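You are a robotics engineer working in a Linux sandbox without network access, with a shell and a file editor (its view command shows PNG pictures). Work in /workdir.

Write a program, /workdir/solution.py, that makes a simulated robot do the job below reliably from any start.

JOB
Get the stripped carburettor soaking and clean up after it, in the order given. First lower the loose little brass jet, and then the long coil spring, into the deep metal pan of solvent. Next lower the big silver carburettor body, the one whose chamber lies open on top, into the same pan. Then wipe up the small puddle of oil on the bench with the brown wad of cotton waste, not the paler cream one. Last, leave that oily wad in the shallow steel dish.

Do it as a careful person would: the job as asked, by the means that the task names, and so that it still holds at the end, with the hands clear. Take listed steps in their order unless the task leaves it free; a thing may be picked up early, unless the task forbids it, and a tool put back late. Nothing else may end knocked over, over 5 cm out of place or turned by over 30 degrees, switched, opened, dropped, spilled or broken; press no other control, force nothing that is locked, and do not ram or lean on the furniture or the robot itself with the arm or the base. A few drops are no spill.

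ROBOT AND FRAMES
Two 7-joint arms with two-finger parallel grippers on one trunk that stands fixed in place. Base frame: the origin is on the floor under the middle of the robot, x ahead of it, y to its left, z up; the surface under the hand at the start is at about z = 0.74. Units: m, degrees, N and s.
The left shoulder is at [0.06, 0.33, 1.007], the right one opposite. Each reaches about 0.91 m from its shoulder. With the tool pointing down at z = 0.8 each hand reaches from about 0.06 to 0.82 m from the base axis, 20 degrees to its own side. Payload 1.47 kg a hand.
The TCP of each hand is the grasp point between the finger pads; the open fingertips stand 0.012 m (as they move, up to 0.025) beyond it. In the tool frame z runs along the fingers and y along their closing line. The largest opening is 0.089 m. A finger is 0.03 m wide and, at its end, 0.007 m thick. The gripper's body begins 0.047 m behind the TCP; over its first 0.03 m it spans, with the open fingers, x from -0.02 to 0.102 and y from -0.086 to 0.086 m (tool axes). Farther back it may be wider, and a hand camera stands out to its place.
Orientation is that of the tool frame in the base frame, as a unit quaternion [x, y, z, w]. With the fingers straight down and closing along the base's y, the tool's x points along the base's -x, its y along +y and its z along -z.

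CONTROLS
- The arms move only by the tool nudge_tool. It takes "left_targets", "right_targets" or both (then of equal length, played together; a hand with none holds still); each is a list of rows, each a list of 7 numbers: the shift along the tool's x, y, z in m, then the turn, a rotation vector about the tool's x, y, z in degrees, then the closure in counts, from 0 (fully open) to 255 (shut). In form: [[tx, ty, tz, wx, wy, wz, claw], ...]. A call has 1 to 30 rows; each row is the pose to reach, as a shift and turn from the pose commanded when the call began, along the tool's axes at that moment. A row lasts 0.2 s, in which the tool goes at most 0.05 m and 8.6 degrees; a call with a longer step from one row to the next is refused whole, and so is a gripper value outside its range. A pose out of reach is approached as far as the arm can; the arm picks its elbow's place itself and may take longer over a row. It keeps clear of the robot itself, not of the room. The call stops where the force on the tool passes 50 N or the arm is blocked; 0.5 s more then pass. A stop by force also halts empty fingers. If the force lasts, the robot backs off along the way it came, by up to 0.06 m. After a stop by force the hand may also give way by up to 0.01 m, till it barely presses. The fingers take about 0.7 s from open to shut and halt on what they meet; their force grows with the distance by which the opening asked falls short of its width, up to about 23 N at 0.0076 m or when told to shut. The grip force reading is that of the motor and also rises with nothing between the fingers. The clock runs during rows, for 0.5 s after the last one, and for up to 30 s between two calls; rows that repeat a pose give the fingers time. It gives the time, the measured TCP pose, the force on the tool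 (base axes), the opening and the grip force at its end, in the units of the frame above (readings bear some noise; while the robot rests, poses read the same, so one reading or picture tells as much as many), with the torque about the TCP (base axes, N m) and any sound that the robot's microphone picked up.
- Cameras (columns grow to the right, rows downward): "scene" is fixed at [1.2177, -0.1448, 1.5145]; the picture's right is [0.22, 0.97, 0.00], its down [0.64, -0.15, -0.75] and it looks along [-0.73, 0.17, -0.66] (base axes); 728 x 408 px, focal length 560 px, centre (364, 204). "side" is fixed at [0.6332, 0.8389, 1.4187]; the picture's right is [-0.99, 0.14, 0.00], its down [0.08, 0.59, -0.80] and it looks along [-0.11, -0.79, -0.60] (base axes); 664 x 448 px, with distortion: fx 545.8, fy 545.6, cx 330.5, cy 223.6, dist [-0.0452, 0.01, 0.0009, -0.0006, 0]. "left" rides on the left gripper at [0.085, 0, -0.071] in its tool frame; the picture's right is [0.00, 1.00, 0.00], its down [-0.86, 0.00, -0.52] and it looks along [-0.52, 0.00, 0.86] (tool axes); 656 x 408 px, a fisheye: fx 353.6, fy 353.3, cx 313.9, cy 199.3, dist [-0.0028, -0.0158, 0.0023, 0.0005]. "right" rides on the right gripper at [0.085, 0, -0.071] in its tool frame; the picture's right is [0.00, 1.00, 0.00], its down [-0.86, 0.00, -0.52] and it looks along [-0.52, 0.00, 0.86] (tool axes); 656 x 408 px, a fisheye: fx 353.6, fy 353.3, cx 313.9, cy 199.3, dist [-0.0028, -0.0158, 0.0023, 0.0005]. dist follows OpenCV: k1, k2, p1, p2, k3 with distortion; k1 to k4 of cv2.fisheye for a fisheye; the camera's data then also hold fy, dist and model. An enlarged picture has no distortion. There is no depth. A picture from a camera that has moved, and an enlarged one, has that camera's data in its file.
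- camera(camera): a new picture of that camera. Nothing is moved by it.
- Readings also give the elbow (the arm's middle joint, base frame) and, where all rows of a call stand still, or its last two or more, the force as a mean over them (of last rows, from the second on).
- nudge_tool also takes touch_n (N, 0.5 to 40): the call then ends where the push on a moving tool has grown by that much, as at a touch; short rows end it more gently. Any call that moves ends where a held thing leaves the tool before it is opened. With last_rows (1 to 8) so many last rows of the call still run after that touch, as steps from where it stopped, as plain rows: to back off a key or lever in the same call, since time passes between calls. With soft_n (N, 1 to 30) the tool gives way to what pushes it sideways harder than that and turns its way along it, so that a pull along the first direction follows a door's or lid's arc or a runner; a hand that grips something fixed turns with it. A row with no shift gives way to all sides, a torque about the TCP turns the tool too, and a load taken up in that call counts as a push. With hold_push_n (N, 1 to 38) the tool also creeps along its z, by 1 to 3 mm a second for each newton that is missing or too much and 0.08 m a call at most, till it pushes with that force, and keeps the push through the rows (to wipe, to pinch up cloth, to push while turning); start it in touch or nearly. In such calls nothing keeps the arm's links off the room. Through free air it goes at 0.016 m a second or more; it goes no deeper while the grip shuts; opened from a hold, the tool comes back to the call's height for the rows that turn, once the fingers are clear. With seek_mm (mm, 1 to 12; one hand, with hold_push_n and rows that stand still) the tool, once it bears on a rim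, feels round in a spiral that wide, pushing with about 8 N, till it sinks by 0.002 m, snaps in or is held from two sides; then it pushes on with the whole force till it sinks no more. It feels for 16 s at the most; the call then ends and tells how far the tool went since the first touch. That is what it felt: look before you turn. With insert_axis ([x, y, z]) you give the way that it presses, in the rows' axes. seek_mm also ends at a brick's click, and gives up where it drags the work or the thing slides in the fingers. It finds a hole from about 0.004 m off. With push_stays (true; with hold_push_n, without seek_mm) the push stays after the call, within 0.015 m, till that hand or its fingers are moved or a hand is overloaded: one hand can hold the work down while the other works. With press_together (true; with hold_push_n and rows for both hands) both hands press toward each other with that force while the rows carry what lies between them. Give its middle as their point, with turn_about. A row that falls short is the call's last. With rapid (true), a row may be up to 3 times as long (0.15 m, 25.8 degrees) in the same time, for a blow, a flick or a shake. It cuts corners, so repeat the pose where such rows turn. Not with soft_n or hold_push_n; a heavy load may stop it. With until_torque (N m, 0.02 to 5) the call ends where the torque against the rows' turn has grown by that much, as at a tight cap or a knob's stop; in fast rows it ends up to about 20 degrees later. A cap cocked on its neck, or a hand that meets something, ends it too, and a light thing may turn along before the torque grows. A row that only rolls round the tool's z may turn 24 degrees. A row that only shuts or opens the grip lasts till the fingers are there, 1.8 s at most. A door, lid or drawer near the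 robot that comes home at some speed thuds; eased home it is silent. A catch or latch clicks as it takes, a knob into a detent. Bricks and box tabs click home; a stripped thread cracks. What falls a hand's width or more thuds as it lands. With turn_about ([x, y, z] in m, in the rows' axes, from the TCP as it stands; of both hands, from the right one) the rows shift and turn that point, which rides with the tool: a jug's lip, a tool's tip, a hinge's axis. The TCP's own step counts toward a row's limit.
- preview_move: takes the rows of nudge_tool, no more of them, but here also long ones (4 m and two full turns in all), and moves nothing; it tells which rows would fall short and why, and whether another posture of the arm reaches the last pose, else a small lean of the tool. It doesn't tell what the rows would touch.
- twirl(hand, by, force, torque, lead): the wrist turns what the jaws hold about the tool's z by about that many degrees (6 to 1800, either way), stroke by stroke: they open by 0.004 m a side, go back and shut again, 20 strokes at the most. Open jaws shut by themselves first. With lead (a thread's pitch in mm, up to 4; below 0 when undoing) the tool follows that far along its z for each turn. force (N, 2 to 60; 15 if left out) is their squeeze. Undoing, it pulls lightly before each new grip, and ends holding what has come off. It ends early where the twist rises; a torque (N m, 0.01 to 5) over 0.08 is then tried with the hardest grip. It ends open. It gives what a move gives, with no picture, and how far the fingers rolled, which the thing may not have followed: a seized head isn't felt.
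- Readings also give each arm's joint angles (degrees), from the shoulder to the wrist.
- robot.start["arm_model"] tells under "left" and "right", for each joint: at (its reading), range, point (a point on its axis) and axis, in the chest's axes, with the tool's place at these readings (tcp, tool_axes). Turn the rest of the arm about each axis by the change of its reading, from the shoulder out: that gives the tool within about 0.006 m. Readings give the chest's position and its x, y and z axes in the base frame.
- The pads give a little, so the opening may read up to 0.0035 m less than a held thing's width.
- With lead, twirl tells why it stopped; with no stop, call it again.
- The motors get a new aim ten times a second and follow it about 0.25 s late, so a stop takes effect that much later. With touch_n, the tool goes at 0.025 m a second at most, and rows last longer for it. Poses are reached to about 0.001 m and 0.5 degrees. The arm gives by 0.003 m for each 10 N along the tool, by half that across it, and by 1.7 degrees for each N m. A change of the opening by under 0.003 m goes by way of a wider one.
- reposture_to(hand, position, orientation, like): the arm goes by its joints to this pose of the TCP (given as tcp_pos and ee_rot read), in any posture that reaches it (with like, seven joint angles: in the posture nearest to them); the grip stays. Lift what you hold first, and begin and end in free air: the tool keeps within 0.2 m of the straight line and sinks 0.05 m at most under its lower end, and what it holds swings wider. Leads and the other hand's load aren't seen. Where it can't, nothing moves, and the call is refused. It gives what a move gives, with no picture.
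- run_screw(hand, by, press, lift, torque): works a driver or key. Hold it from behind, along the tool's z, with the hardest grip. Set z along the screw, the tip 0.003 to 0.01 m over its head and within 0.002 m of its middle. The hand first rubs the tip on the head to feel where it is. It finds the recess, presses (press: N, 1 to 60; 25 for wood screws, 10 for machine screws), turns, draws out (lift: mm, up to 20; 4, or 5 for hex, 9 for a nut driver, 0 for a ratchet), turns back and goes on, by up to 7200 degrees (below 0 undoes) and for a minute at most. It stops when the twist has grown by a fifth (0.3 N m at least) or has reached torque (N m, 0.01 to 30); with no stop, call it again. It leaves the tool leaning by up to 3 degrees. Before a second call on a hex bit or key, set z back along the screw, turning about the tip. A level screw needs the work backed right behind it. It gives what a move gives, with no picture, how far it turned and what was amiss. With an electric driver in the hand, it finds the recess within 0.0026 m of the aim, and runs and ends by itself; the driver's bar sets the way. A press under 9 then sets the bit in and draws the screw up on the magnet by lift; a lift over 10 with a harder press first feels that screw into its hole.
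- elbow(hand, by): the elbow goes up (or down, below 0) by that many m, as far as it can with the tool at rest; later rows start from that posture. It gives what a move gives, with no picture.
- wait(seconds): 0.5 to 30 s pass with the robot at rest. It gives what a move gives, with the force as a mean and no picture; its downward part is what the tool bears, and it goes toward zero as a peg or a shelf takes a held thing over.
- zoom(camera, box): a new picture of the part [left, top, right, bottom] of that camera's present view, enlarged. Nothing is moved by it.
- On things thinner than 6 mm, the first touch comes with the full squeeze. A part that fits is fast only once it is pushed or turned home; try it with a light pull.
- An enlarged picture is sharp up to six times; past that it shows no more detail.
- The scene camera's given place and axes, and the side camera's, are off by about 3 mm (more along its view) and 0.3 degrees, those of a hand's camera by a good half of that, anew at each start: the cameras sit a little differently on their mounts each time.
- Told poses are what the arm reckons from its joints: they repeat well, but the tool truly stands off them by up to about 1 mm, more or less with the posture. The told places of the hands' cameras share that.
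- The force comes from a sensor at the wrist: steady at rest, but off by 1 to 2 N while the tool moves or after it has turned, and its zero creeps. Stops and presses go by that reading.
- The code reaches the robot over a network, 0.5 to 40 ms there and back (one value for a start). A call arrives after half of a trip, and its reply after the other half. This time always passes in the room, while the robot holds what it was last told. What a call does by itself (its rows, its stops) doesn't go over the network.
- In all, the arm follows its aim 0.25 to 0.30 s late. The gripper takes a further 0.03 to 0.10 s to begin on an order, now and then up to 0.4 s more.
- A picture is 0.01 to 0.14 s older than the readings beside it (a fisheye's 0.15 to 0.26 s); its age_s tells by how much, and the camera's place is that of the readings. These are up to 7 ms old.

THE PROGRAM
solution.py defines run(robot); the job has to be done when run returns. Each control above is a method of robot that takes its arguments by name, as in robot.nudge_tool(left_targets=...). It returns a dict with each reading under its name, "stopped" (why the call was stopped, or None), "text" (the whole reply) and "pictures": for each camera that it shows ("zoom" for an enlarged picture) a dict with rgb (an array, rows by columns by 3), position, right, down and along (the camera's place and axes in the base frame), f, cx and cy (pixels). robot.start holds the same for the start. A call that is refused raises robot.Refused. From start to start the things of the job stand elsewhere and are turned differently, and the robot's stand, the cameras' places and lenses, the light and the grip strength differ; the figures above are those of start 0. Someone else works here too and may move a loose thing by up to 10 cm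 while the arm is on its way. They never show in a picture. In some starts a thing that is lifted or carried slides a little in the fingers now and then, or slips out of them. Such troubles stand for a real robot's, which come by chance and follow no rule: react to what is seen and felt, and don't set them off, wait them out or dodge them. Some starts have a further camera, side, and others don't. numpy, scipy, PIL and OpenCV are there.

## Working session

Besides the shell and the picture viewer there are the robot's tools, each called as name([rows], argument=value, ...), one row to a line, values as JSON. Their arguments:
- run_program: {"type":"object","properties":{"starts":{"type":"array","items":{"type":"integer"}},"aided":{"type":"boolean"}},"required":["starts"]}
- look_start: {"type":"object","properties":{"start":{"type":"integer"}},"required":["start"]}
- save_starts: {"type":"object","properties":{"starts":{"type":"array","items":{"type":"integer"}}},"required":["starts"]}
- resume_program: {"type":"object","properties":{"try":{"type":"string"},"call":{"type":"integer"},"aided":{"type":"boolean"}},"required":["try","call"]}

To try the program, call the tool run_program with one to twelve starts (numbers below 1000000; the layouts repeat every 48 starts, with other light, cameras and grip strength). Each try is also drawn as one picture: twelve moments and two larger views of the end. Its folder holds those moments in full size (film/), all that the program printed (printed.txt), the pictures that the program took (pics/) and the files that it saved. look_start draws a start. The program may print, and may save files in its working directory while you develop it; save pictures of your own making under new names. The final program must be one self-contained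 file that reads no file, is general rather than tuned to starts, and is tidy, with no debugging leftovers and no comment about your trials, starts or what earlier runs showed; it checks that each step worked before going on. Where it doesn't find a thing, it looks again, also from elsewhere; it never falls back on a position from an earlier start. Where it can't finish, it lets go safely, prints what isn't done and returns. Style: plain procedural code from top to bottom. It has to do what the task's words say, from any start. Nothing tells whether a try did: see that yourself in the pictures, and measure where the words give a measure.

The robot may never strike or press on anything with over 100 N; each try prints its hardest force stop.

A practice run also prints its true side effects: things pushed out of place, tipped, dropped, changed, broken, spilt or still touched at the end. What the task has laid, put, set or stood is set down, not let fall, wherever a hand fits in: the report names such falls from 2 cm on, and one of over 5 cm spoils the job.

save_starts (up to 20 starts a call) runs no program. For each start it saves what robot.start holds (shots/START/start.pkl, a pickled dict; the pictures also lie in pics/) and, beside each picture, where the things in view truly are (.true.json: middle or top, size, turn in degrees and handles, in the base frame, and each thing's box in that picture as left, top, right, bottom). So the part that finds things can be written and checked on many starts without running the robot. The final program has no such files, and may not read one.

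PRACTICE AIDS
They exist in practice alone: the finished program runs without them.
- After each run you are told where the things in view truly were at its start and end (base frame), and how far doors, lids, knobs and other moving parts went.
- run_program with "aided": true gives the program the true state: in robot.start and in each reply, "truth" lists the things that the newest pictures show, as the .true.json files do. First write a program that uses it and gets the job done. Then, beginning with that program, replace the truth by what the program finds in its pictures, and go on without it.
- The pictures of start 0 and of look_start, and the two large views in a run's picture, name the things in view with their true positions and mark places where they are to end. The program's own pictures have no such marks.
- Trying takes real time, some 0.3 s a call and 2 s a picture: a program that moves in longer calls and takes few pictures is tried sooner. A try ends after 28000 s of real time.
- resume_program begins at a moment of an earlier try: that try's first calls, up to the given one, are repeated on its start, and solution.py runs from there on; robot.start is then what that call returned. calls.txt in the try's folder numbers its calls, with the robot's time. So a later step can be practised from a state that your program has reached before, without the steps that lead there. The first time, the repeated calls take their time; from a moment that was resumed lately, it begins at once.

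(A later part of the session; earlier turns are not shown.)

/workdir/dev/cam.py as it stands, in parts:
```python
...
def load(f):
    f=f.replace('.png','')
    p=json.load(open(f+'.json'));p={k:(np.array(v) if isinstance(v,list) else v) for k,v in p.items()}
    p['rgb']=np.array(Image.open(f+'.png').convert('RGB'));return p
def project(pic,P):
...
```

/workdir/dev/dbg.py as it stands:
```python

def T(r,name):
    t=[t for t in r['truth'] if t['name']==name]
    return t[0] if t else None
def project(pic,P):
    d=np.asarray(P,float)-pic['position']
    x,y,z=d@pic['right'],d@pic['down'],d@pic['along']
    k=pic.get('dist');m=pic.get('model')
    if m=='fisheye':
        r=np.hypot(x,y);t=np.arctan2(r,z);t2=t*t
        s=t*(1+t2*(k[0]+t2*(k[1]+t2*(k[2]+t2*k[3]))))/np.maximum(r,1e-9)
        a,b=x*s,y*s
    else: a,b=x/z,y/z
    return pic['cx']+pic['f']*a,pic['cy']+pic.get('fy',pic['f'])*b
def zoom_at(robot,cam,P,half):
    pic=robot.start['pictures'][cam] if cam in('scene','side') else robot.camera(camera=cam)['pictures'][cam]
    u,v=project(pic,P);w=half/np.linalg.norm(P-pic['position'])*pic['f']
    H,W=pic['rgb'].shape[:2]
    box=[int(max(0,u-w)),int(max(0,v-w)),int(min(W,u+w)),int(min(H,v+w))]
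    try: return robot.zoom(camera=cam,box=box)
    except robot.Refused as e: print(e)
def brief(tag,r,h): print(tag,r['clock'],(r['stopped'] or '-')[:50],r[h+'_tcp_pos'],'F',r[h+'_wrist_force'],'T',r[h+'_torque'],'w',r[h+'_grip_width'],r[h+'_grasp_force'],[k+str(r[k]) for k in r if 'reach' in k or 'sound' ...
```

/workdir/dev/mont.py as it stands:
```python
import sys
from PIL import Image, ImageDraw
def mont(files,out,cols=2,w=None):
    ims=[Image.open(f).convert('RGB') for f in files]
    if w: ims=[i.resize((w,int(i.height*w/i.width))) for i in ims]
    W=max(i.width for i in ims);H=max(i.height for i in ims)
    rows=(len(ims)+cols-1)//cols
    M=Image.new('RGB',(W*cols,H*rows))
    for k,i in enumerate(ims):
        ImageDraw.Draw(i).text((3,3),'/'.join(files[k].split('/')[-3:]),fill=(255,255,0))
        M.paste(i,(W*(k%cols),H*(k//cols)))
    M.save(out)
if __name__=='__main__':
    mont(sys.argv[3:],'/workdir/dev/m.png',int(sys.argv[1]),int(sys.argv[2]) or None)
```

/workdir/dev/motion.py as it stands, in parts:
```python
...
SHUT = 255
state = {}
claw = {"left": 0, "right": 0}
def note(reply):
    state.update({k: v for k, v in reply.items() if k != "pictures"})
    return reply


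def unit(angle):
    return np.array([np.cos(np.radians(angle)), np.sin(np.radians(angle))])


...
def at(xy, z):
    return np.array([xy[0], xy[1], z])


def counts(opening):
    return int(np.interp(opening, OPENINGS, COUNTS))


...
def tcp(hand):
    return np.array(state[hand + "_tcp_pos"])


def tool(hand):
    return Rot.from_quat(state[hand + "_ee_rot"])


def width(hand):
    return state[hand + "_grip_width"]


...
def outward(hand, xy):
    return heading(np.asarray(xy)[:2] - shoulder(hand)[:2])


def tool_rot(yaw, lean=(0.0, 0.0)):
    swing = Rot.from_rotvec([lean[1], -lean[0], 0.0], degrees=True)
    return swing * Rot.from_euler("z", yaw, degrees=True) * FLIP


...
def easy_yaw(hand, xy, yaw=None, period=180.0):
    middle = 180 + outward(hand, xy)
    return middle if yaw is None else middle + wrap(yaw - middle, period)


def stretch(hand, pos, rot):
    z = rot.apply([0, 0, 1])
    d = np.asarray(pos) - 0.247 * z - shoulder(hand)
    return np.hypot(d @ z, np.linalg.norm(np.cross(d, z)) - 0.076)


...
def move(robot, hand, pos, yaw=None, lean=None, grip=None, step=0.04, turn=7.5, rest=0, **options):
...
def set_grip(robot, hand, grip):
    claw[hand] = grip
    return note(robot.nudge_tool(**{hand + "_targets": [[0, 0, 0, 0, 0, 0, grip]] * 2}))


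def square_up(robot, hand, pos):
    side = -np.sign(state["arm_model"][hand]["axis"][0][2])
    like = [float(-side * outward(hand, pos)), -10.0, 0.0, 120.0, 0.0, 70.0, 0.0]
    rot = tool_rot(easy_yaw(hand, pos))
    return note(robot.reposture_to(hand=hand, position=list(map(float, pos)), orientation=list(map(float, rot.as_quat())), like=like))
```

View /workdir/runs/016_start19/film.png

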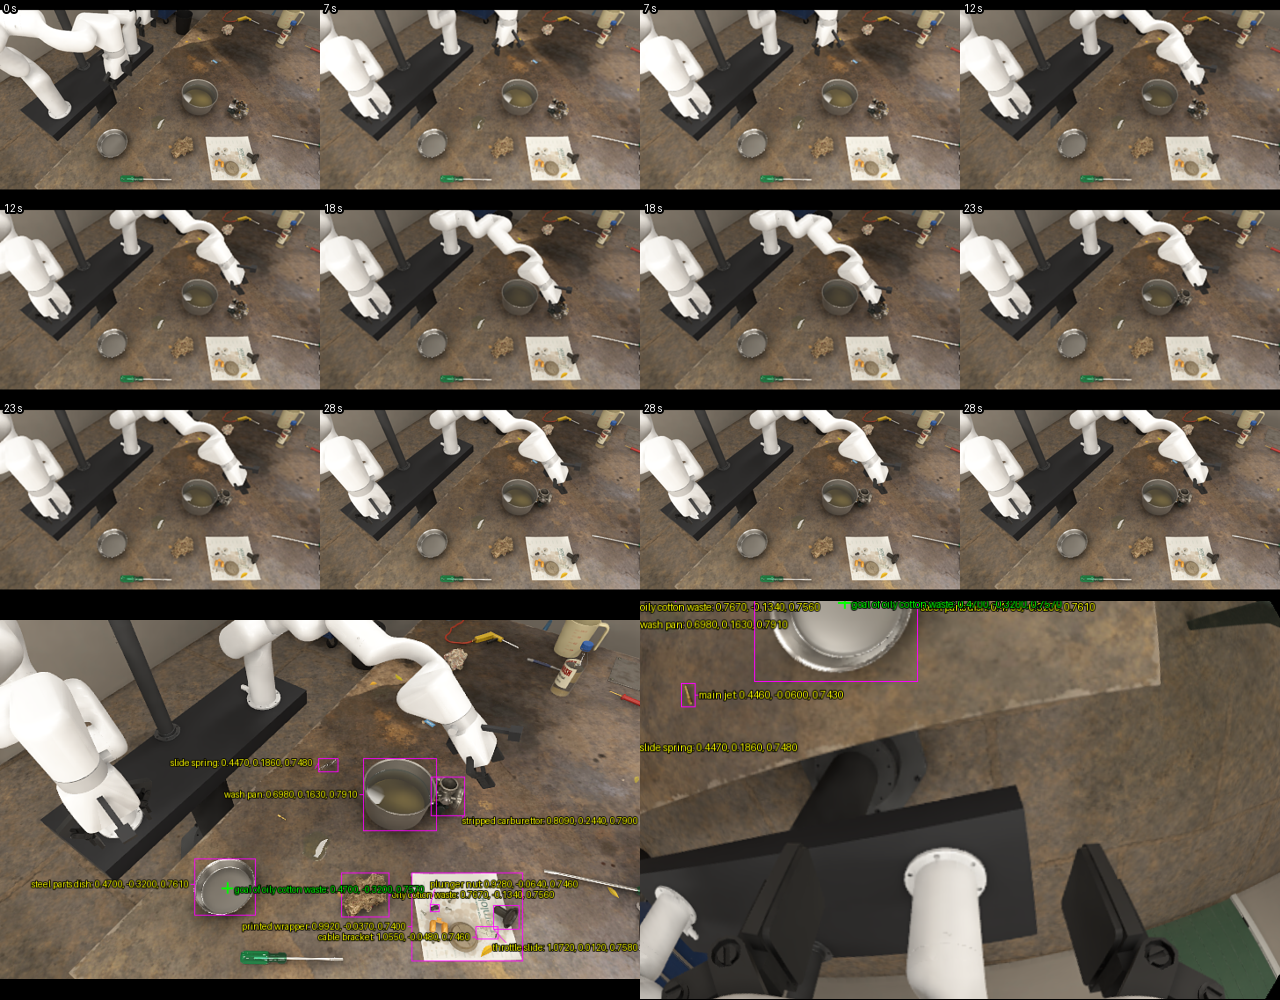

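```bash
cd /workdir && cat runs/016_start19/calls.txt | tr '\n' ';'; ls runs/016_start19/film runs/016_start19/pics/*.png | tr '\n' ' '
```

```text
1 3.6 s reposture_to;2 7.0 s reposture_to;3 8.6 s nudge_tool;4 8.6 s camera;5 8.6 s camera;6 9.8 s nudge_tool;7 12.1 s nudge_tool;8 13.2 s nudge_tool;9 16.9 s nudge_tool;10 17.6 s nudge_tool;11 18.9 s nudge_tool;12 19.0 s camera;13 20.5 s nudge_tool;14 20.5 s camera;15 22.9 s nudge_tool;16 22.9 s camera;17 23.7 s nudge_tool;18 23.7 s camera;19 26.2 s wait;20 27.5 s nudge_tool;21 27.5 s camera;22 27.5 s camera;runs/016_start19/pics/000_left.png runs/016_start19/pics/000_right.png runs/016_start19/pics/000_scene.png runs/016_start19/pics/000_side.png runs/016_start19/pics/005_left.png runs/016_start19/pics/006_left.png runs/016_start19/pics/015_left.png runs/016_start19/pics/017_left.png runs/016_start19/pics/020_left.png runs/016_start19/pics/022_left.png runs/016_start19/pics/025_scene.png runs/016_start19/pics/026_left.png  runs/016_start19/film: 00_0s.png 01_7s.png 02_7s.png 03_12s.png 04_12s.png 05_18s.png 06_18s.png 07_23s.png 08_23s.png 09_28s.png 10_28s.png 11_28s.png 
```

```bash
cd /workdir && cat > dev/exp6.py <<'EOF'
def run(robot):
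    st=note(robot.start);h='left';name='stripped carburettor';claw[h]=SHUT
    p0=tcp(h)-[0,0,0.015];back=at(-unit(outward(h,p0))*0.03,0)
    r=move(robot,h,p0+back*0.6+[0,0,0.122],step=0.015)
    print(r['text'][-900:])
    r=note(robot.wait(seconds=2));print(r['text'][-700:])
    print(T(robot.camera(camera='scene'),name))
EOF
cat dev/motion.py dev/dbg.py dev/carb.py dev/exp6.py > solution.py
```

```text
(no output)
```

resume_program(try="runs/016_start19", call=13, aided=true)

```text
start 19: the program ran to its end; ended at 25 s after 3 calls; force stops 0; side effects: carburettor was dropped, not set down; stripped carburettor was let fall 6 cm into its place; picture: runs/017_start19/film.png
truly, at the start (base frame, m): main jet middle [0.446, -0.06, 0.743], turned -90.0 degrees; wash pan middle [0.698, 0.163, 0.791], turned -100.0 degrees; slide spring middle [0.447, 0.186, 0.748], turned -110.0 degrees; stripped carburettor middle [0.916, 0.221, 0.785], turned -174.0 degrees; oily cotton waste middle [0.767, -0.134, 0.756]; steel parts dish middle [0.47, -0.32, 0.761], turned -37.0 degrees
truly, at the end (base frame, m): main jet middle [0.446, -0.06, 0.743], turned -90.0 degrees; wash pan middle [0.698, 0.163, 0.791], turned -100.0 degrees; slide spring middle [0.447, 0.186, 0.748], turned -110.0 degrees; stripped carburettor middle [0.907, 0.252, 0.785], turned -177.0 degrees; oily cotton waste middle [0.767, -0.134, 0.756]; steel parts dish middle [0.47, -0.32, 0.761], turned -37.0 degrees; idle screw middle [0.868, 0.273, 0.819], turned to 180.0 degrees (shut 0.0, open 540.0); throttle lever middle [0.881, 0.283, 0.787], turned to -0.0 degrees (shut 0.0, open 75.0); choke knob middle [0.911, 0.3, 0.793], slid to 0.002 (shut 0.0, open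 0.013); bowl screw middle [0.954, -0.021, 0.743], turned -19.0 degrees; throttle slide middle [1.072, 0.012, 0.758], turned -108.0 degrees; printed wrapper middle [0.992, -0.037, 0.74], its own corners [[0.838, -0.011, 0.746], [0.961, -0.191, 0.74], [1.146, -0.063, 0.744], [1.023, 0.116, 0.747]], 100% lying open; plunger nut middle [0.928, -0.064, 0.746], turned -125.0 degrees; cable bracket middle [1.055, -0.048, 0.746], turned 10.0 degrees; twin float middle [0.954, -0.101, 0.749], turned -67.0 degrees; diaphragm cover middle [1.014, -0.091, 0.749], turned -80.0 degrees
truly, parts that move: idle screw turns from 0 (shut) to 540 (open) degrees: 180 at the start, 180 to 180 on the way, 180 at the end; throttle lever turns from 0 (shut) to 75 (open) degrees: -0 at the start, -0 to -0 on the way, -0 at the end; choke knob slides from 0 (shut) to 13 (open) mm: 0 at the start, 0 to 2 on the way, 2 at the end
clock: 22.6
left_tcp_pos: [0.8912, 0.2233, 0.9463]
left_ee_rot: [0.923, 0.046, 0.38, -0.022]
left_wrist_force: [-0.6, -0.5, -1.3]
left_torque: [0.06, -0.15, 0.06]
left_grip_width: 0.052
left_grasp_force: 2.1
left_joint angles: [10.1, 54.4, -3.0, 58.2, -20.0, 25.2, 29.9]
left_elbow: [0.325, 0.2862, 1.1348]
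right_tcp_pos: [0.35, -0.4003, 1.0504]
right_ee_rot: [0.993, -0.117, 0.001, -0.002]
right_wrist_force: [0.4, 0.0, 0.4]
right_torque: [0.02, 0.09, 0.0]
right_grip_width: 0.0888
right_grasp_force: 0.1
right_joint angles: [-13.1, -35.8, -0.5, 135.0, -0.1, 80.7, 0.1]
right_elbow: [-0.066, -0.301, 1.2751]
left joints allow a turn about the tool's z of: [220.0, -170.0]
chest position: [0.0002, 0.0001, 1.0068]
chest axes: [[1.0, 0.0, -0.0002], [0.0, 1.0, -0.0001], [0.0002, 0.0001, 1.0]]
heard: thud
382, -0.021]
left_wrist_force: [-0.2, 0.0, 0.3]
left_mean force: [-0.09, -0.05, 0.2]
left_torque: [0.0, 0.01, 0.01]
left_grip_width: 0.0
left_grasp_force: 22.6
left_joint angles: [10.1, 54.4, -3.1, 58.2, -20.0, 25.0, 30.0]
left_elbow: [0.325, 0.2862, 1.1348]
right_tcp_pos: [0.3498, -0.4003, 1.0505]
right_ee_rot: [0.993, -0.117, 0.001, -0.002]
right_wrist_force: [0.3, 0.0, 0.3]
right_mean force: [0.25, 0.16, 0.26]
right_torque: [0.02, 0.09, 0.0]
right_grip_width: 0.0888
right_grasp_force: 0.0
right_joint angles: [-13.1, -35.8, -0.5, 135.0, -0.1, 80.7, 0.1]
right_elbow: [-0.066, -0.301, 1.2751]
chest position: [-0.0, -0.0, 1.0068]
chest axes: [[1.0, 0.0, 0.0], [0.0, 1.0, 0.0], [0.0, 0.0, 1.0]]
{'name': 'stripped carburettor', 'centre': [0.907, 0.252, 0.785], 'size': [0.102, 0.088, 0.091], 'yaw': -177.0, 'tilt': 0, 'foot_top_z': [0.74, 0.831]}
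```

```bash
cd /workdir && cat > dev/exp6.py <<'EOF'
def run(robot):
    st=note(robot.start);h='left';name='stripped carburettor';claw[h]=SHUT
    p0=tcp(h)-[0,0,0.015];back=at(-unit(outward(h,p0))*0.03,0);a=tcp(h);b=p0+back*0.6+[0,0,0.122]
    print(state['left_joint angles'],stretch(h,a,tool(h)),stretch(h,b,tool(h)))
    for k in range(1,9):
        r=move(robot,h,a+(b-a)*k/8,step=0.02)
        t=T(robot.camera(camera='left'),name)
        print(k,r['clock'],r['stopped'],np.round(tcp(h)-p0,3),width(h),r['left_grasp_force'],r['left_wrist_force'],r['left_joint angles'],r.get('heard'),t and (np.round(tool(h).inv().apply(np.array(t['centre'])-tcp(h)),3),t['centre'][2],t['tilt']))
        if width(h)<0.03:break
    r=note(robot.wait(seconds=2))
EOF
cat dev/motion.py dev/dbg.py dev/carb.py dev/exp6.py > solution.py
```

```text
(no output)
```

resume_program(try="runs/016_start19", call=13, aided=true)

```text
start 19: the program ran to its end; ended at 33 s after 17 calls; force stops 0; side effects: carburettor was dropped, not set down; picture: runs/018_start19/film.png
truly, at the start (base frame, m): main jet middle [0.446, -0.06, 0.743], turned -90.0 degrees; wash pan middle [0.698, 0.163, 0.791], turned -100.0 degrees; slide spring middle [0.447, 0.186, 0.748], turned -110.0 degrees; stripped carburettor middle [0.916, 0.221, 0.785], turned -174.0 degrees; oily cotton waste middle [0.767, -0.134, 0.756]; steel parts dish middle [0.47, -0.32, 0.761], turned -37.0 degrees
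truly, at the end (base frame, m): main jet middle [0.446, -0.06, 0.743], turned -90.0 degrees; wash pan middle [0.698, 0.163, 0.791], turned -100.0 degrees; slide spring middle [0.447, 0.186, 0.748], turned -110.0 degrees; stripped carburettor middle [0.805, 0.494, 0.788], turned -169.0 degrees; oily cotton waste middle [0.767, -0.134, 0.756]; steel parts dish middle [0.47, -0.32, 0.761], turned -37.0 degrees; idle screw middle [0.789, 0.451, 0.821], turned to 180.5 degrees (shut 0.0, open 540.0); choke knob middle [0.836, 0.481, 0.821], slid to -0.0 (shut 0.0, open 0.013); pilot jet middle [0.801, 0.456, 0.784], turned -169.0 degrees; throttle lever middle [0.802, 0.484, 0.828], turned to -0.0 degrees (shut 0.0, open 75.0); bowl screw middle [0.954, -0.021, 0.743], turned -19.0 degrees; throttle slide middle [1.072, 0.012, 0.758], turned -108.0 degrees; bowl screw middle [0.959, -0.045, 0.743], turned -69.0 degrees; printed wrapper middle [0.992, -0.037, 0.74], its own corners [[0.838, -0.011, 0.746], [0.961, -0.191, 0.74], [1.146, -0.063, 0.744], [1.023, 0.116, 0.747]], 100% lying open; plunger nut middle [0.928, -0.064, 0.746], turned -125.0 degrees; bowl screw middle [0.91, -0.089, 0.743], turned 72.0 degrees
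truly, parts that move: idle screw turns from 0 (shut) to 540 (open) degrees: 180 at the start, 180 to 180.5 on the way, 180.5 at the end; throttle lever turns from 0 (shut) to 75 (open) degrees: -0 at the start, -0 to -0 on the way, -0 at the end; choke knob slides from 0 (shut) to 13 (open) mm: 0 at the start, 0 to 0 on the way, -0 at the end
[10.1, 70.3, -4.6, 46.9, -20.6, 20.7, 32.5] 0.633938086300216 0.6179788113128002
1 22.0 None [-0.002 -0.001  0.03 ] 0.0552 27.5 [0.2, 0.0, -5.1] [10.3, 67.8, -4.6, 49.1, -20.6, 20.9, 32.4] None (array([-0.024, -0.002,  0.035]), 0.812, 1)
2 22.8 None [-0.005  0.001  0.041] 0.0552 27.5 [0.1, 0.2, -4.8] [10.2, 65.5, -4.3, 51.4, -20.6, 21.0, 32.1] None (array([-0.024, -0.003,  0.035]), 0.824, 1)
3 23.7 None [-0.006  0.002  0.055] 0.0552 27.9 [-0.1, -0.4, -4.7] [10.1, 63.6, -4.2, 52.6, -20.6, 21.5, 31.8] None (array([-0.024, -0.003,  0.035]), 0.838, 1)
4 25.4 None [-0.009  0.001  0.067] 0.0552 27.7 [-0.2, 0.0, -4.0] [10.2, 61.6, -4.1, 54.3, -20.5, 21.9, 31.6] None (array([-0.024, -0.003,  0.035]), 0.85, 1)
5 26.9 None [-0.011  0.001  0.083] 0.0548 27.9 [-0.1, 0.0, -4.5] [10.2, 59.5, -3.8, 55.4, -20.4, 22.8, 31.1] None (array([-0.026, -0.003,  0.037]), 0.862, 1)
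6 27.9 None [-0.014  0.002  0.094] 0.0548 27.6 [-0.1, 0.0, -4.3] [10.1, 57.6, -3.6, 57.0, -20.4, 23.2, 30.8] None (array([-0.026, -0.003,  0.037]), 0.874, 1)
7 28.8 None [-0.015  0.002  0.109] 0.0548 27.3 [-0.2, -0.2, -4.5] [10.1, 56.2, -3.2, 57.1, -20.1, 24.5, 30.2] None (array([-0.026, -0.002,  0.038]), 0.888, 1)
8 30.1 None [-0.018  0.002  0.124] 0.0 22.7 [-0.3, -0.3, 0.8] [10.2, 54.5, -3.2, 57.9, -20.1, 25.0, 30.0] thud (array([-0.161, -0.272,  0.064]), 0.791, 108)
```

```bash
cd /workdir && tail -8 runs/018_start19/calls.txt; cat > dev/exp6.py <<'EOF'
def run(robot):
    st=note(robot.start);h='left';name='stripped carburettor';claw[h]=SHUT
    def rep(tag,r):
        t=T(robot.camera(camera='left'),name)
        print(tag,r['clock'],r['stopped'],tcp(h),width(h),r['left_grasp_force'],r['left_wrist_force'],r.get('heard'),t and (np.round(tool(h).inv().apply(np.array(t['centre'])-tcp(h)),3),t['centre'][2],t['tilt']))
    zoom_at(robot,'left',tcp(h)+tool(h).apply([0,0,0.02]),0.06)
    zoom_at(robot,'side',tcp(h)+tool(h).apply([0,0,0.02]),0.08)
    for k in range(3):
        rep('wait',note(robot.wait(seconds=2)))
        if width(h)<0.03:return
    for d in ([0,0.02,0],[0,-0.02,0],[0,0,0.005],[0,0,0.005],[0,0,0.005],[0,0,0.005],[0,0,0.005]):
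        rep(d,move(robot,h,tcp(h)+d,step=0.01))
        if width(h)<0.03:return
EOF
cat dev/motion.py dev/dbg.py dev/carb.py dev/exp6.py > solution.py
```

```text
23 26.9 s camera
24 27.9 s nudge_tool
25 27.9 s camera
26 28.8 s nudge_tool
27 28.8 s camera
28 30.1 s nudge_tool
29 30.1 s camera
30 32.6 s wait
```

resume_program(try="runs/018_start19", call=26, aided=true)

```text
start 19: the program crashed; ended at 30 s after 2 calls; force stops 0; side effects: bowl screw was pushed out of place; choke cap was pushed out of place; carburettor was dropped, not set down; picture: runs/019_start19/film.png
truly, at the start (base frame, m): main jet middle [0.446, -0.06, 0.743], turned -90.0 degrees; wash pan middle [0.698, 0.163, 0.791], turned -100.0 degrees; slide spring middle [0.447, 0.186, 0.748], turned -110.0 degrees; stripped carburettor middle [0.916, 0.221, 0.785], turned -174.0 degrees; oily cotton waste middle [0.767, -0.134, 0.756]; steel parts dish middle [0.47, -0.32, 0.761], turned -37.0 degrees
truly, at the end (base frame, m): main jet middle [0.446, -0.06, 0.743], turned -90.0 degrees; wash pan middle [0.698, 0.163, 0.791], turned -100.0 degrees; slide spring middle [0.447, 0.186, 0.748], turned -110.0 degrees; stripped carburettor middle [0.921, -0.046, 0.788], turned 158.0 degrees; oily cotton waste middle [0.767, -0.134, 0.756]; steel parts dish middle [0.47, -0.32, 0.761], turned -37.0 degrees; idle screw middle [0.899, 0.005, 0.797], turned to 180.0 degrees (shut 0.0, open 540.0); pilot jet middle [0.934, -0.012, 0.801], turned 158.0 degrees; pebble middle [1.094, 0.133, 0.741], turned 61.0 degrees; throttle lever middle [0.89, -0.022, 0.775], turned to -0.0 degrees (shut 0.0, open 75.0); choke knob middle [0.913, -0.021, 0.75], slid to -0.0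 (shut 0.0, open 0.013); bowl screw middle [0.954, -0.021, 0.743], turned -20.0 degrees; throttle slide middle [1.072, 0.012, 0.758], turned -108.0 degrees; printed wrapper middle [0.992, -0.037, 0.74], its own corners [[0.838, -0.011, 0.746], [0.961, -0.191, 0.74], [1.146, -0.063, 0.744], [1.023, 0.116, 0.747]], 100% lying open; plunger nut middle [0.926, -0.06, 0.746], turned -77.0 degrees; bowl screw middle [0.977, -0.061, 0.743], turned 117.0 degrees
truly, parts that move: idle screw turns from 0 (shut) to 540 (open) degrees: 180 at the start, 180 to 180 on the way, 180 at the end; throttle lever turns from 0 (shut) to 75 (open) degrees: -0 at the start, -0 to -0 on the way, -0 at the end; choke knob slides from 0 (shut) to 13 (open) mm: 0 at the start, 0 to 0 on the way, -0 at the end
Traceback (most recent call last):
  File "solution.py", line 219, in run
    zoom_at(robot,'side',tcp(h)+tool(h).apply([0,0,0.02]),0.08)
    ~~~~~~~^^^^^^^^^^^^^^^^^^^^^^^^^^^^^^^^^^^^^^^^^^^^^^^^^^^^
  File "solution.py", line 149, in zoom_at
    pic=robot.start['pictures'][cam] if cam in('scene','side') else robot.camera(camera=cam)['pictures'][cam]
        ~~~~~~~~~~~~~~~~~~~~~~~^^^^^
KeyError: 'side'
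```

```bash
cd /workdir && ls runs/019_start19/pics/*.png | tail -4; python3 dev/mont.py 3 0 $(ls runs/019_start19/pics/*.png | tail -2) $(ls runs/018_start19/pics/*_left.png | tail -7)
```

```text
runs/019_start19/pics/034_left.png
runs/019_start19/pics/035_zoom.png
```

View /workdir/dev/m.png

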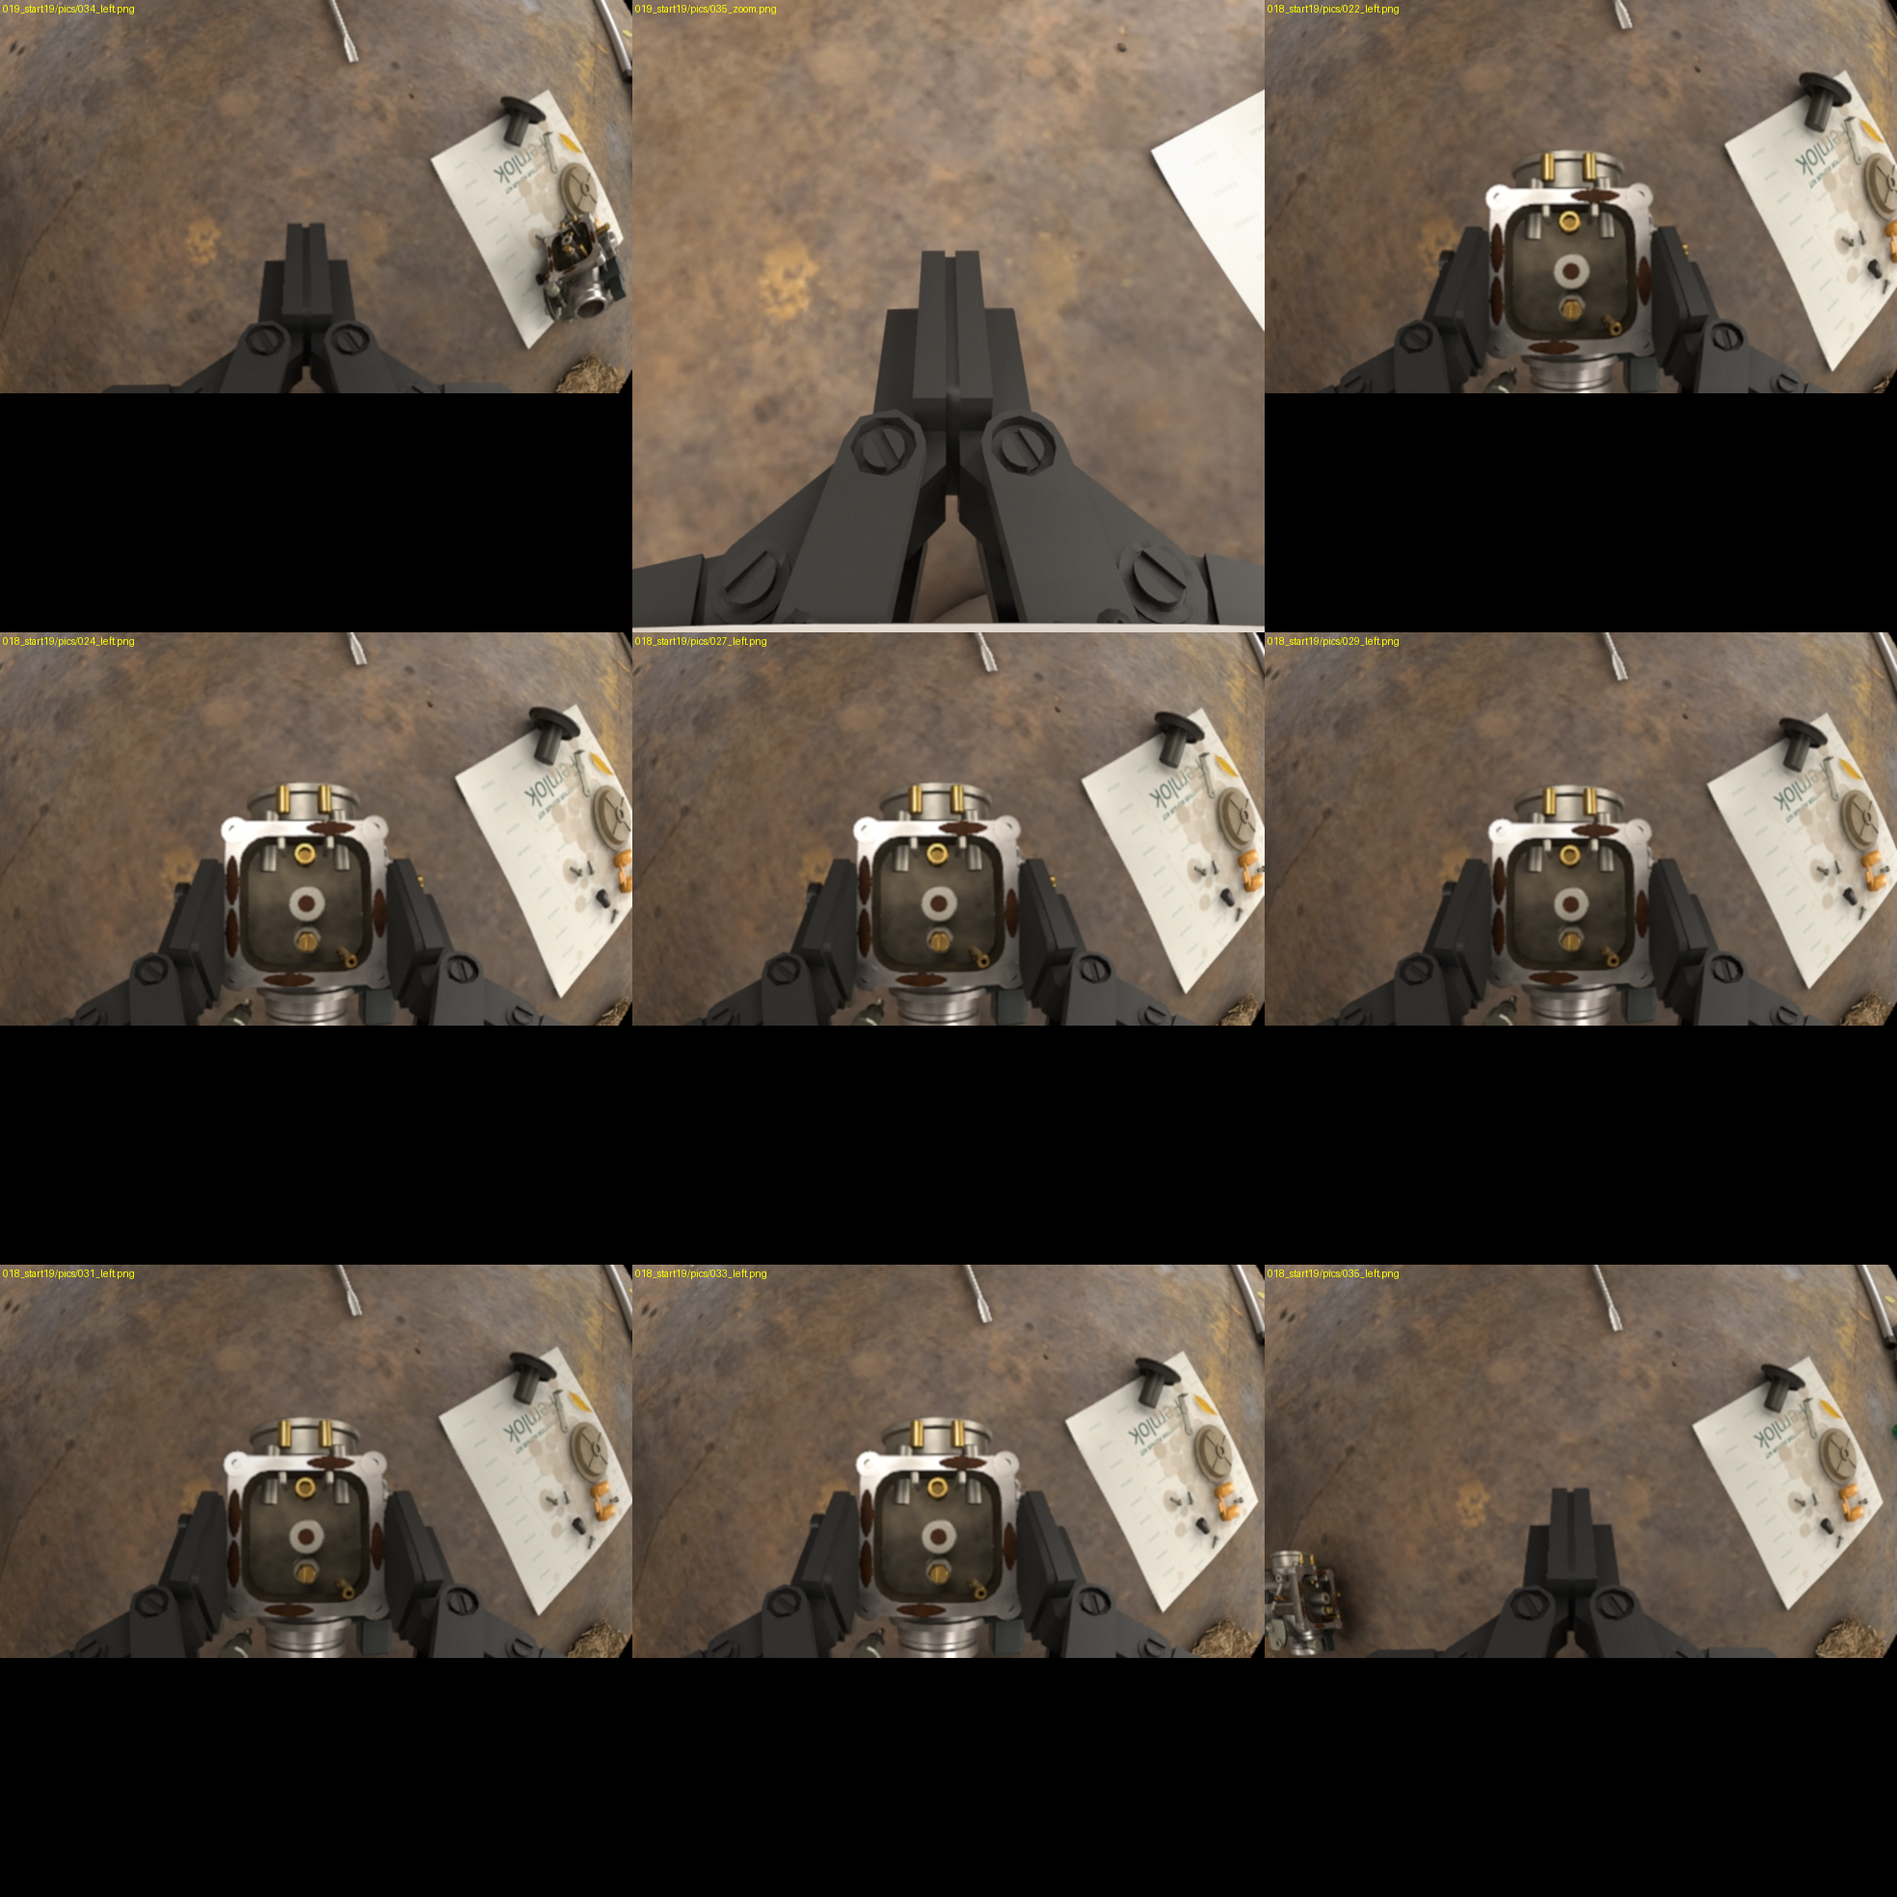

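```bash
cd /workdir && python3 dev/mont.py 3 560 $(for s in 8 9 10 12 13; do ls runs/013_start$s/pics/*zoom.png | tail -1; done) $(ls runs/013_start8/pics/*zoom.png | head -1)
```

```text
(no output)
```

View /workdir/dev/m.png

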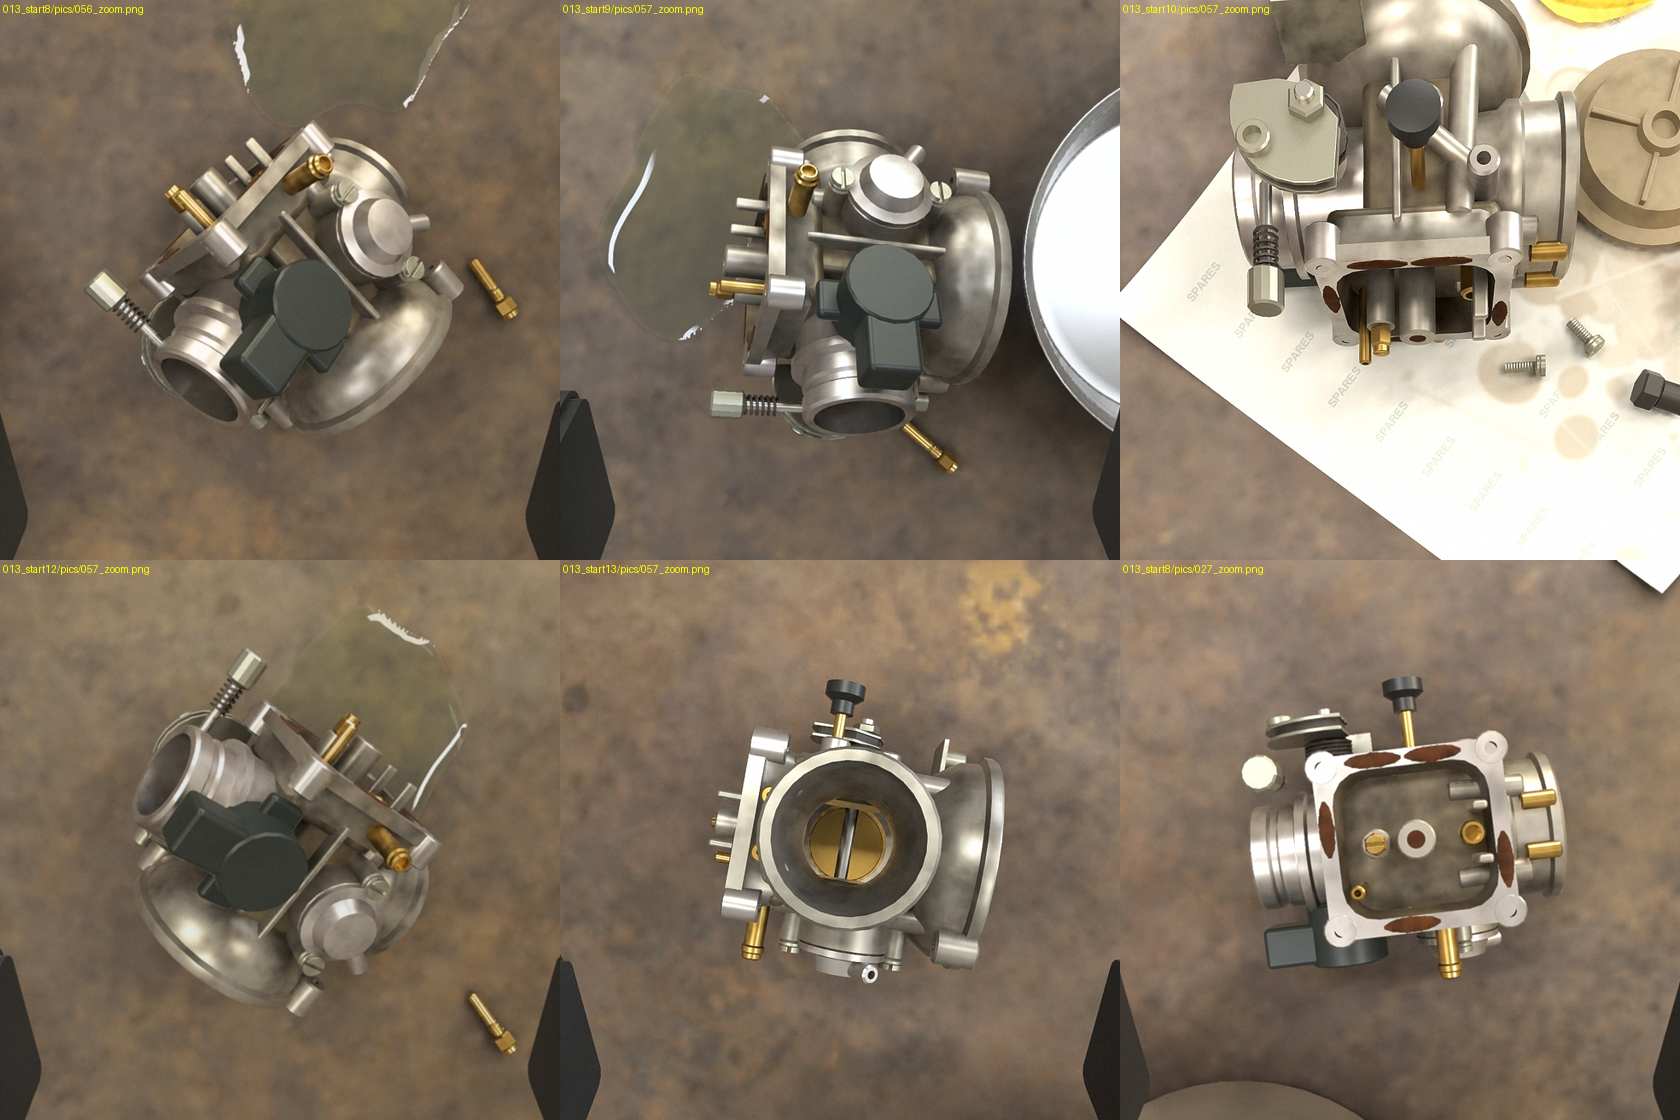

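```bash
cd /workdir && cat > dev/data.py <<'EOF'
import glob,json,os,sys
sys.path.insert(0,'/workdir/dev')
import numpy as np
from cam import load
def shots(run):
    fs=[f for f in sorted(glob.glob(run+'/pics/*.png')) if not os.path.basename(f).startswith('000')]
    log=json.load(open(run+'/log.json'))
    return [dict(l,file=f) for l,f in zip(log,fs)]
EOF
cat > dev/st1.py <<'EOF'
import sys,time;sys.path.insert(0,'dev')
from data import *;from cam import *
import cv2
def warp(pic,P):
    u,v=project(pic,P)
    return cv2.remap(pic['rgb'],(u-.5).astype('f4'),(v-.5).astype('f4'),cv2.INTER_LINEAR)
def height_map(pics,c,half=0.1,res=0.001):
    g=np.arange(-half,half+res/2,res);X,Y=np.meshgrid(c[0]+g,c[1]+g,indexing='ij')
    o=pics[0]['position'];zs=np.arange(0.736,0.86,0.003);costs=[]
    for z in zs:
        k=(o[2]-z)/(o[2]-0.79)
        P=np.stack([o[0]+(X-o[0])*k,o[1]+(Y-o[1])*k,np.full_like(X,z)],-1)
        ims=[np.log(warp(p,P).astype('f4')+8) for p in pics]
        ims=[i-0.8*cv2.GaussianBlur(i,(0,0),3) for i in ims]
        d=np.sort([cv2.GaussianBlur(np.minimum(np.abs(i-ims[0]).mean(-1),0.15),(0,0),1.5) for i in ims[1:]],0)
        costs.append(d[:3].mean(0))
    C=np.array(costs,'f4');Z=zs[C.argmin(0)].astype('f4');Z=cv2.medianBlur(Z,5)
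    return Z,warp(pics[0],np.stack([X,Y,np.full_like(X,0.79)],-1)),C
rows=[]
for s in (8,9,10,12,13):
    L=[l for l in shots(f'runs/013_start{s}') if l['tag']=='tumbled'];c=L[-1]['known']['stripped carburettor']['centre']
    t=time.time();Z,im,C=height_map([load(l['file']) for l in L],c);print(time.time()-t)
    col=cv2.applyColorMap(np.clip((Z-0.735)/0.115*255,0,255).astype('u1'),cv2.COLORMAP_TURBO)[...,::-1]
    rows.append(cv2.resize(np.vstack([im,col]),None,fx=1.9,fy=1.9,interpolation=cv2.INTER_NEAREST))
Image.fromarray(np.hstack(rows)).save('dev/m.png')
EOF
python3 dev/st1.py
```

```text
2.107043981552124
1.5563082695007324
1.306767225265503
1.3342607021331787
1.3169002532958984
```

View /workdir/dev/m.png

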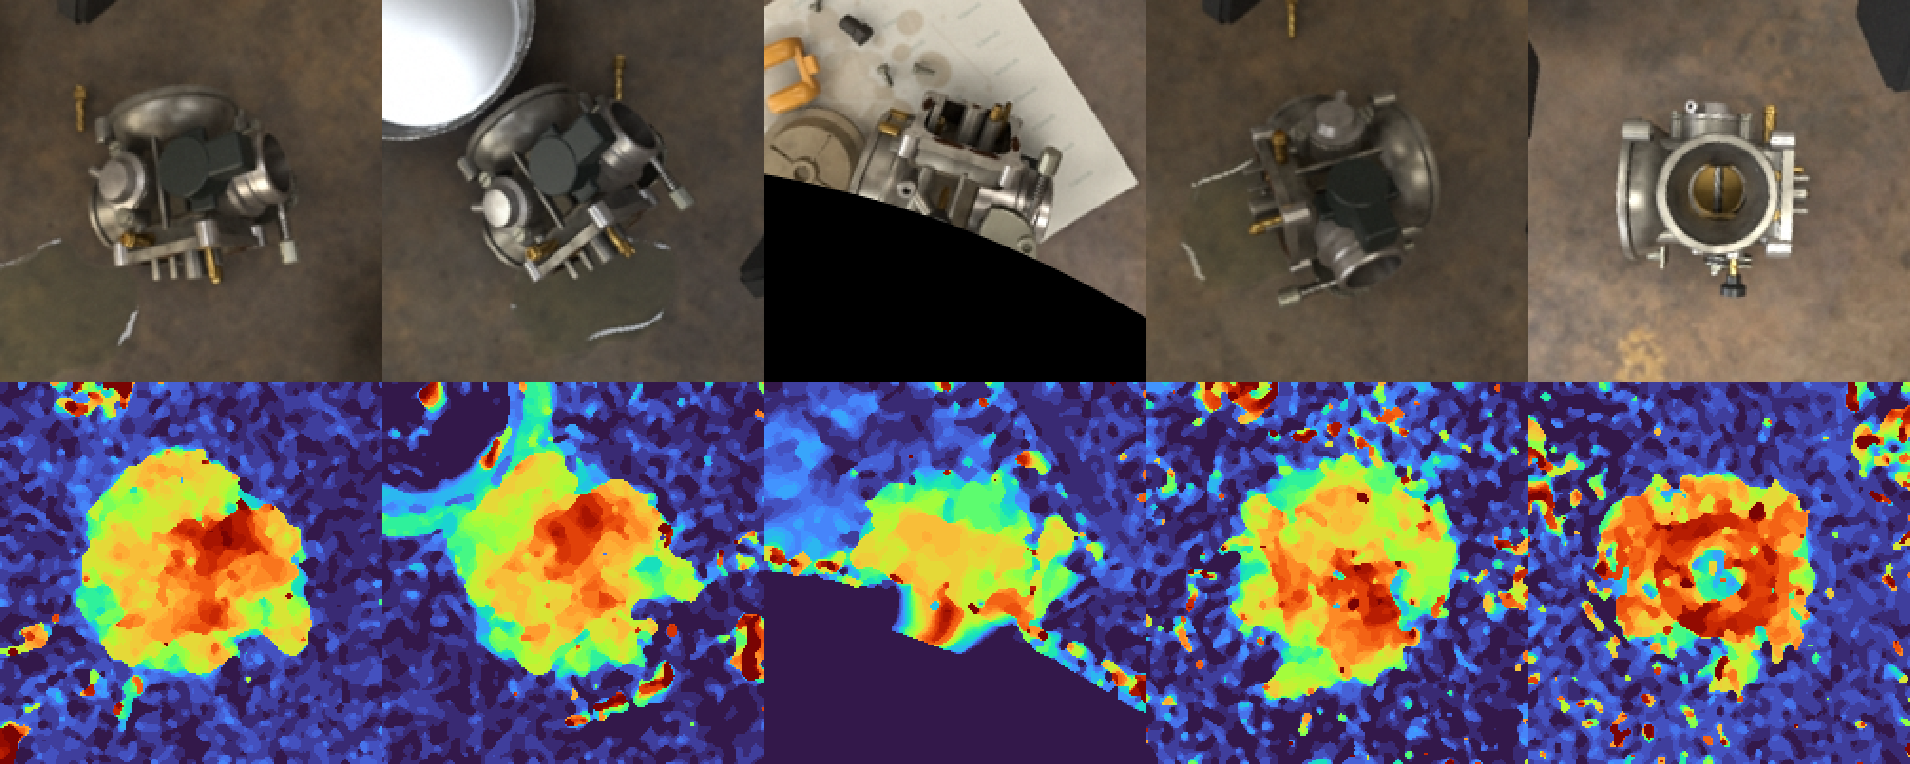

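```bash
cd /workdir && cat > dev/exp7.py <<'EOF'
import json
def run(robot):
    st=note(robot.start);h='left';name='stripped carburettor';log=[]
    square_up(robot,'right',[0.40,-0.30,1.05]); square_up(robot,'left',[0.5,0.15,1.0])
    t=T(st,name);cy=t['yaw'];c=np.array(t['centre'][:2])-0.0058*unit(cy)
    def shot(cam,P):
        r=zoom_at(robot,cam,P,0.065);log.extend([dict(tag='skip'),dict(tag='z',truth=r['truth'])]);json.dump(log,open('log.json','w'))
    y0=easy_yaw(h,c,cy)
    move(robot,h,at(c,1.12)-tool_rot(180,(31,0)).apply([0.085,0,-0.071]),180,(31,0),rest=2);shot(h,at(c,0.79))
    move(robot,h,at(c,0.9),y0,(0,0),grip=counts(0.072));move(robot,h,at(c,0.84));move(robot,h,at(c,0.825),step=0.002,touch_n=1.5)
    move(robot,h,tcp(h)+[0,0,0.0045]);set_grip(robot,h,SHUT)
    P=np.array([0.42,0.10,0.97]);move(robot,h,at(c,0.97),step=0.02);move(robot,h,P,step=0.02)
    Q=P-[0,0,0.05]
    R=tool_rot(90,unit(90)*59)
    move(robot,'right',Q-[0,0.38,0]-R.apply([0.085,0,-0.071]),90,unit(90)*59,rest=2)
    print(tcp('right'))
    base=y0-cy
    for want in (0,90,180,270):
        yaw=easy_yaw(h,P,want+base,360)
        move(robot,h,P,yaw,rest=2);shot('right',Q)
    Q2=Q-[0,0.25,0.13]
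    R=tool_rot(90,unit(90)*85)
    move(robot,h,P+[0,0,0.1],rest=2)
    move(robot,'right',Q+[0,-0.3,-0.06]-R.apply([0.085,0,-0.071]),90,unit(90)*85,rest=2)
    for want in (0,180):
        yaw=easy_yaw(h,P,want+base+20,360)
        move(robot,h,P+[0,0,0.1],yaw,rest=2);shot('right',Q+[0,0,0.1])
EOF
cat dev/motion.py dev/dbg.py dev/exp7.py > solution.py
```

```text
(no output)
```

run_program(starts=[1], aided=true)

```text
start 1: the program ran to its end; ended at 52 s after 34 calls; force stops 0; side effects: none; picture: runs/020_start1/film.png
truly, at the start (base frame, m): main jet middle [0.396, -0.01, 0.743], turned -90.0 degrees; wash pan middle [0.609, 0.39, 0.791], turned -37.0 degrees; slide spring middle [0.371, 0.254, 0.748], turned 46.0 degrees; stripped carburettor middle [0.532, 0.123, 0.785], turned 53.0 degrees; oily cotton waste middle [0.717, -0.084, 0.756]; steel parts dish middle [0.366, -0.214, 0.761], turned 142.0 degrees; choke knob middle [0.565, 0.091, 0.793], slid to 0.0 (shut 0.0, open 0.013); idle screw middle [0.574, 0.139, 0.819], turned to 180.0 degrees (shut 0.0, open 540.0); throttle lever middle [0.574, 0.123, 0.787], turned to -0.0 degrees (shut 0.0, open 75.0)
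truly, at the end (base frame, m): main jet middle [0.396, -0.01, 0.743], turned -90.0 degrees; wash pan middle [0.609, 0.39, 0.791], turned -37.0 degrees; slide spring middle [0.37, 0.25, 0.748], turned 44.0 degrees; stripped carburettor middle [0.432, 0.278, 0.786], turned -8.0 degrees; oily cotton waste middle [0.717, -0.084, 0.756]; steel parts dish middle [0.366, -0.214, 0.761], turned 142.0 degrees; big screwdriver middle [0.657, -0.311, 0.753], turned 33.0 degrees; throttle lever middle [0.462, 0.306, 0.781], turned to -0.0 degrees (shut 0.0, open 75.0); idle screw middle [0.475, 0.289, 0.752], turned to 180.4 degrees (shut 0.0, open 540.0); choke knob middle [0.434, 0.321, 0.769], slid to 0.0 (shut 0.0, open 0.013)
truly, parts that move: choke knob slides from 0 (shut) to 13 (open) mm: 0 at the start, 0 to 0 on the way, 0 at the end; idle screw turns from 0 (shut) to 540 (open) degrees: 180 at the start, 180 to 180.4 on the way, 180.4 at the end; throttle lever turns from 0 (shut) to 75 (open) degrees: -0 at the start, -0 to -0 on the way, -0 at the end
[ 0.4201 -0.1763  0.9559]
```

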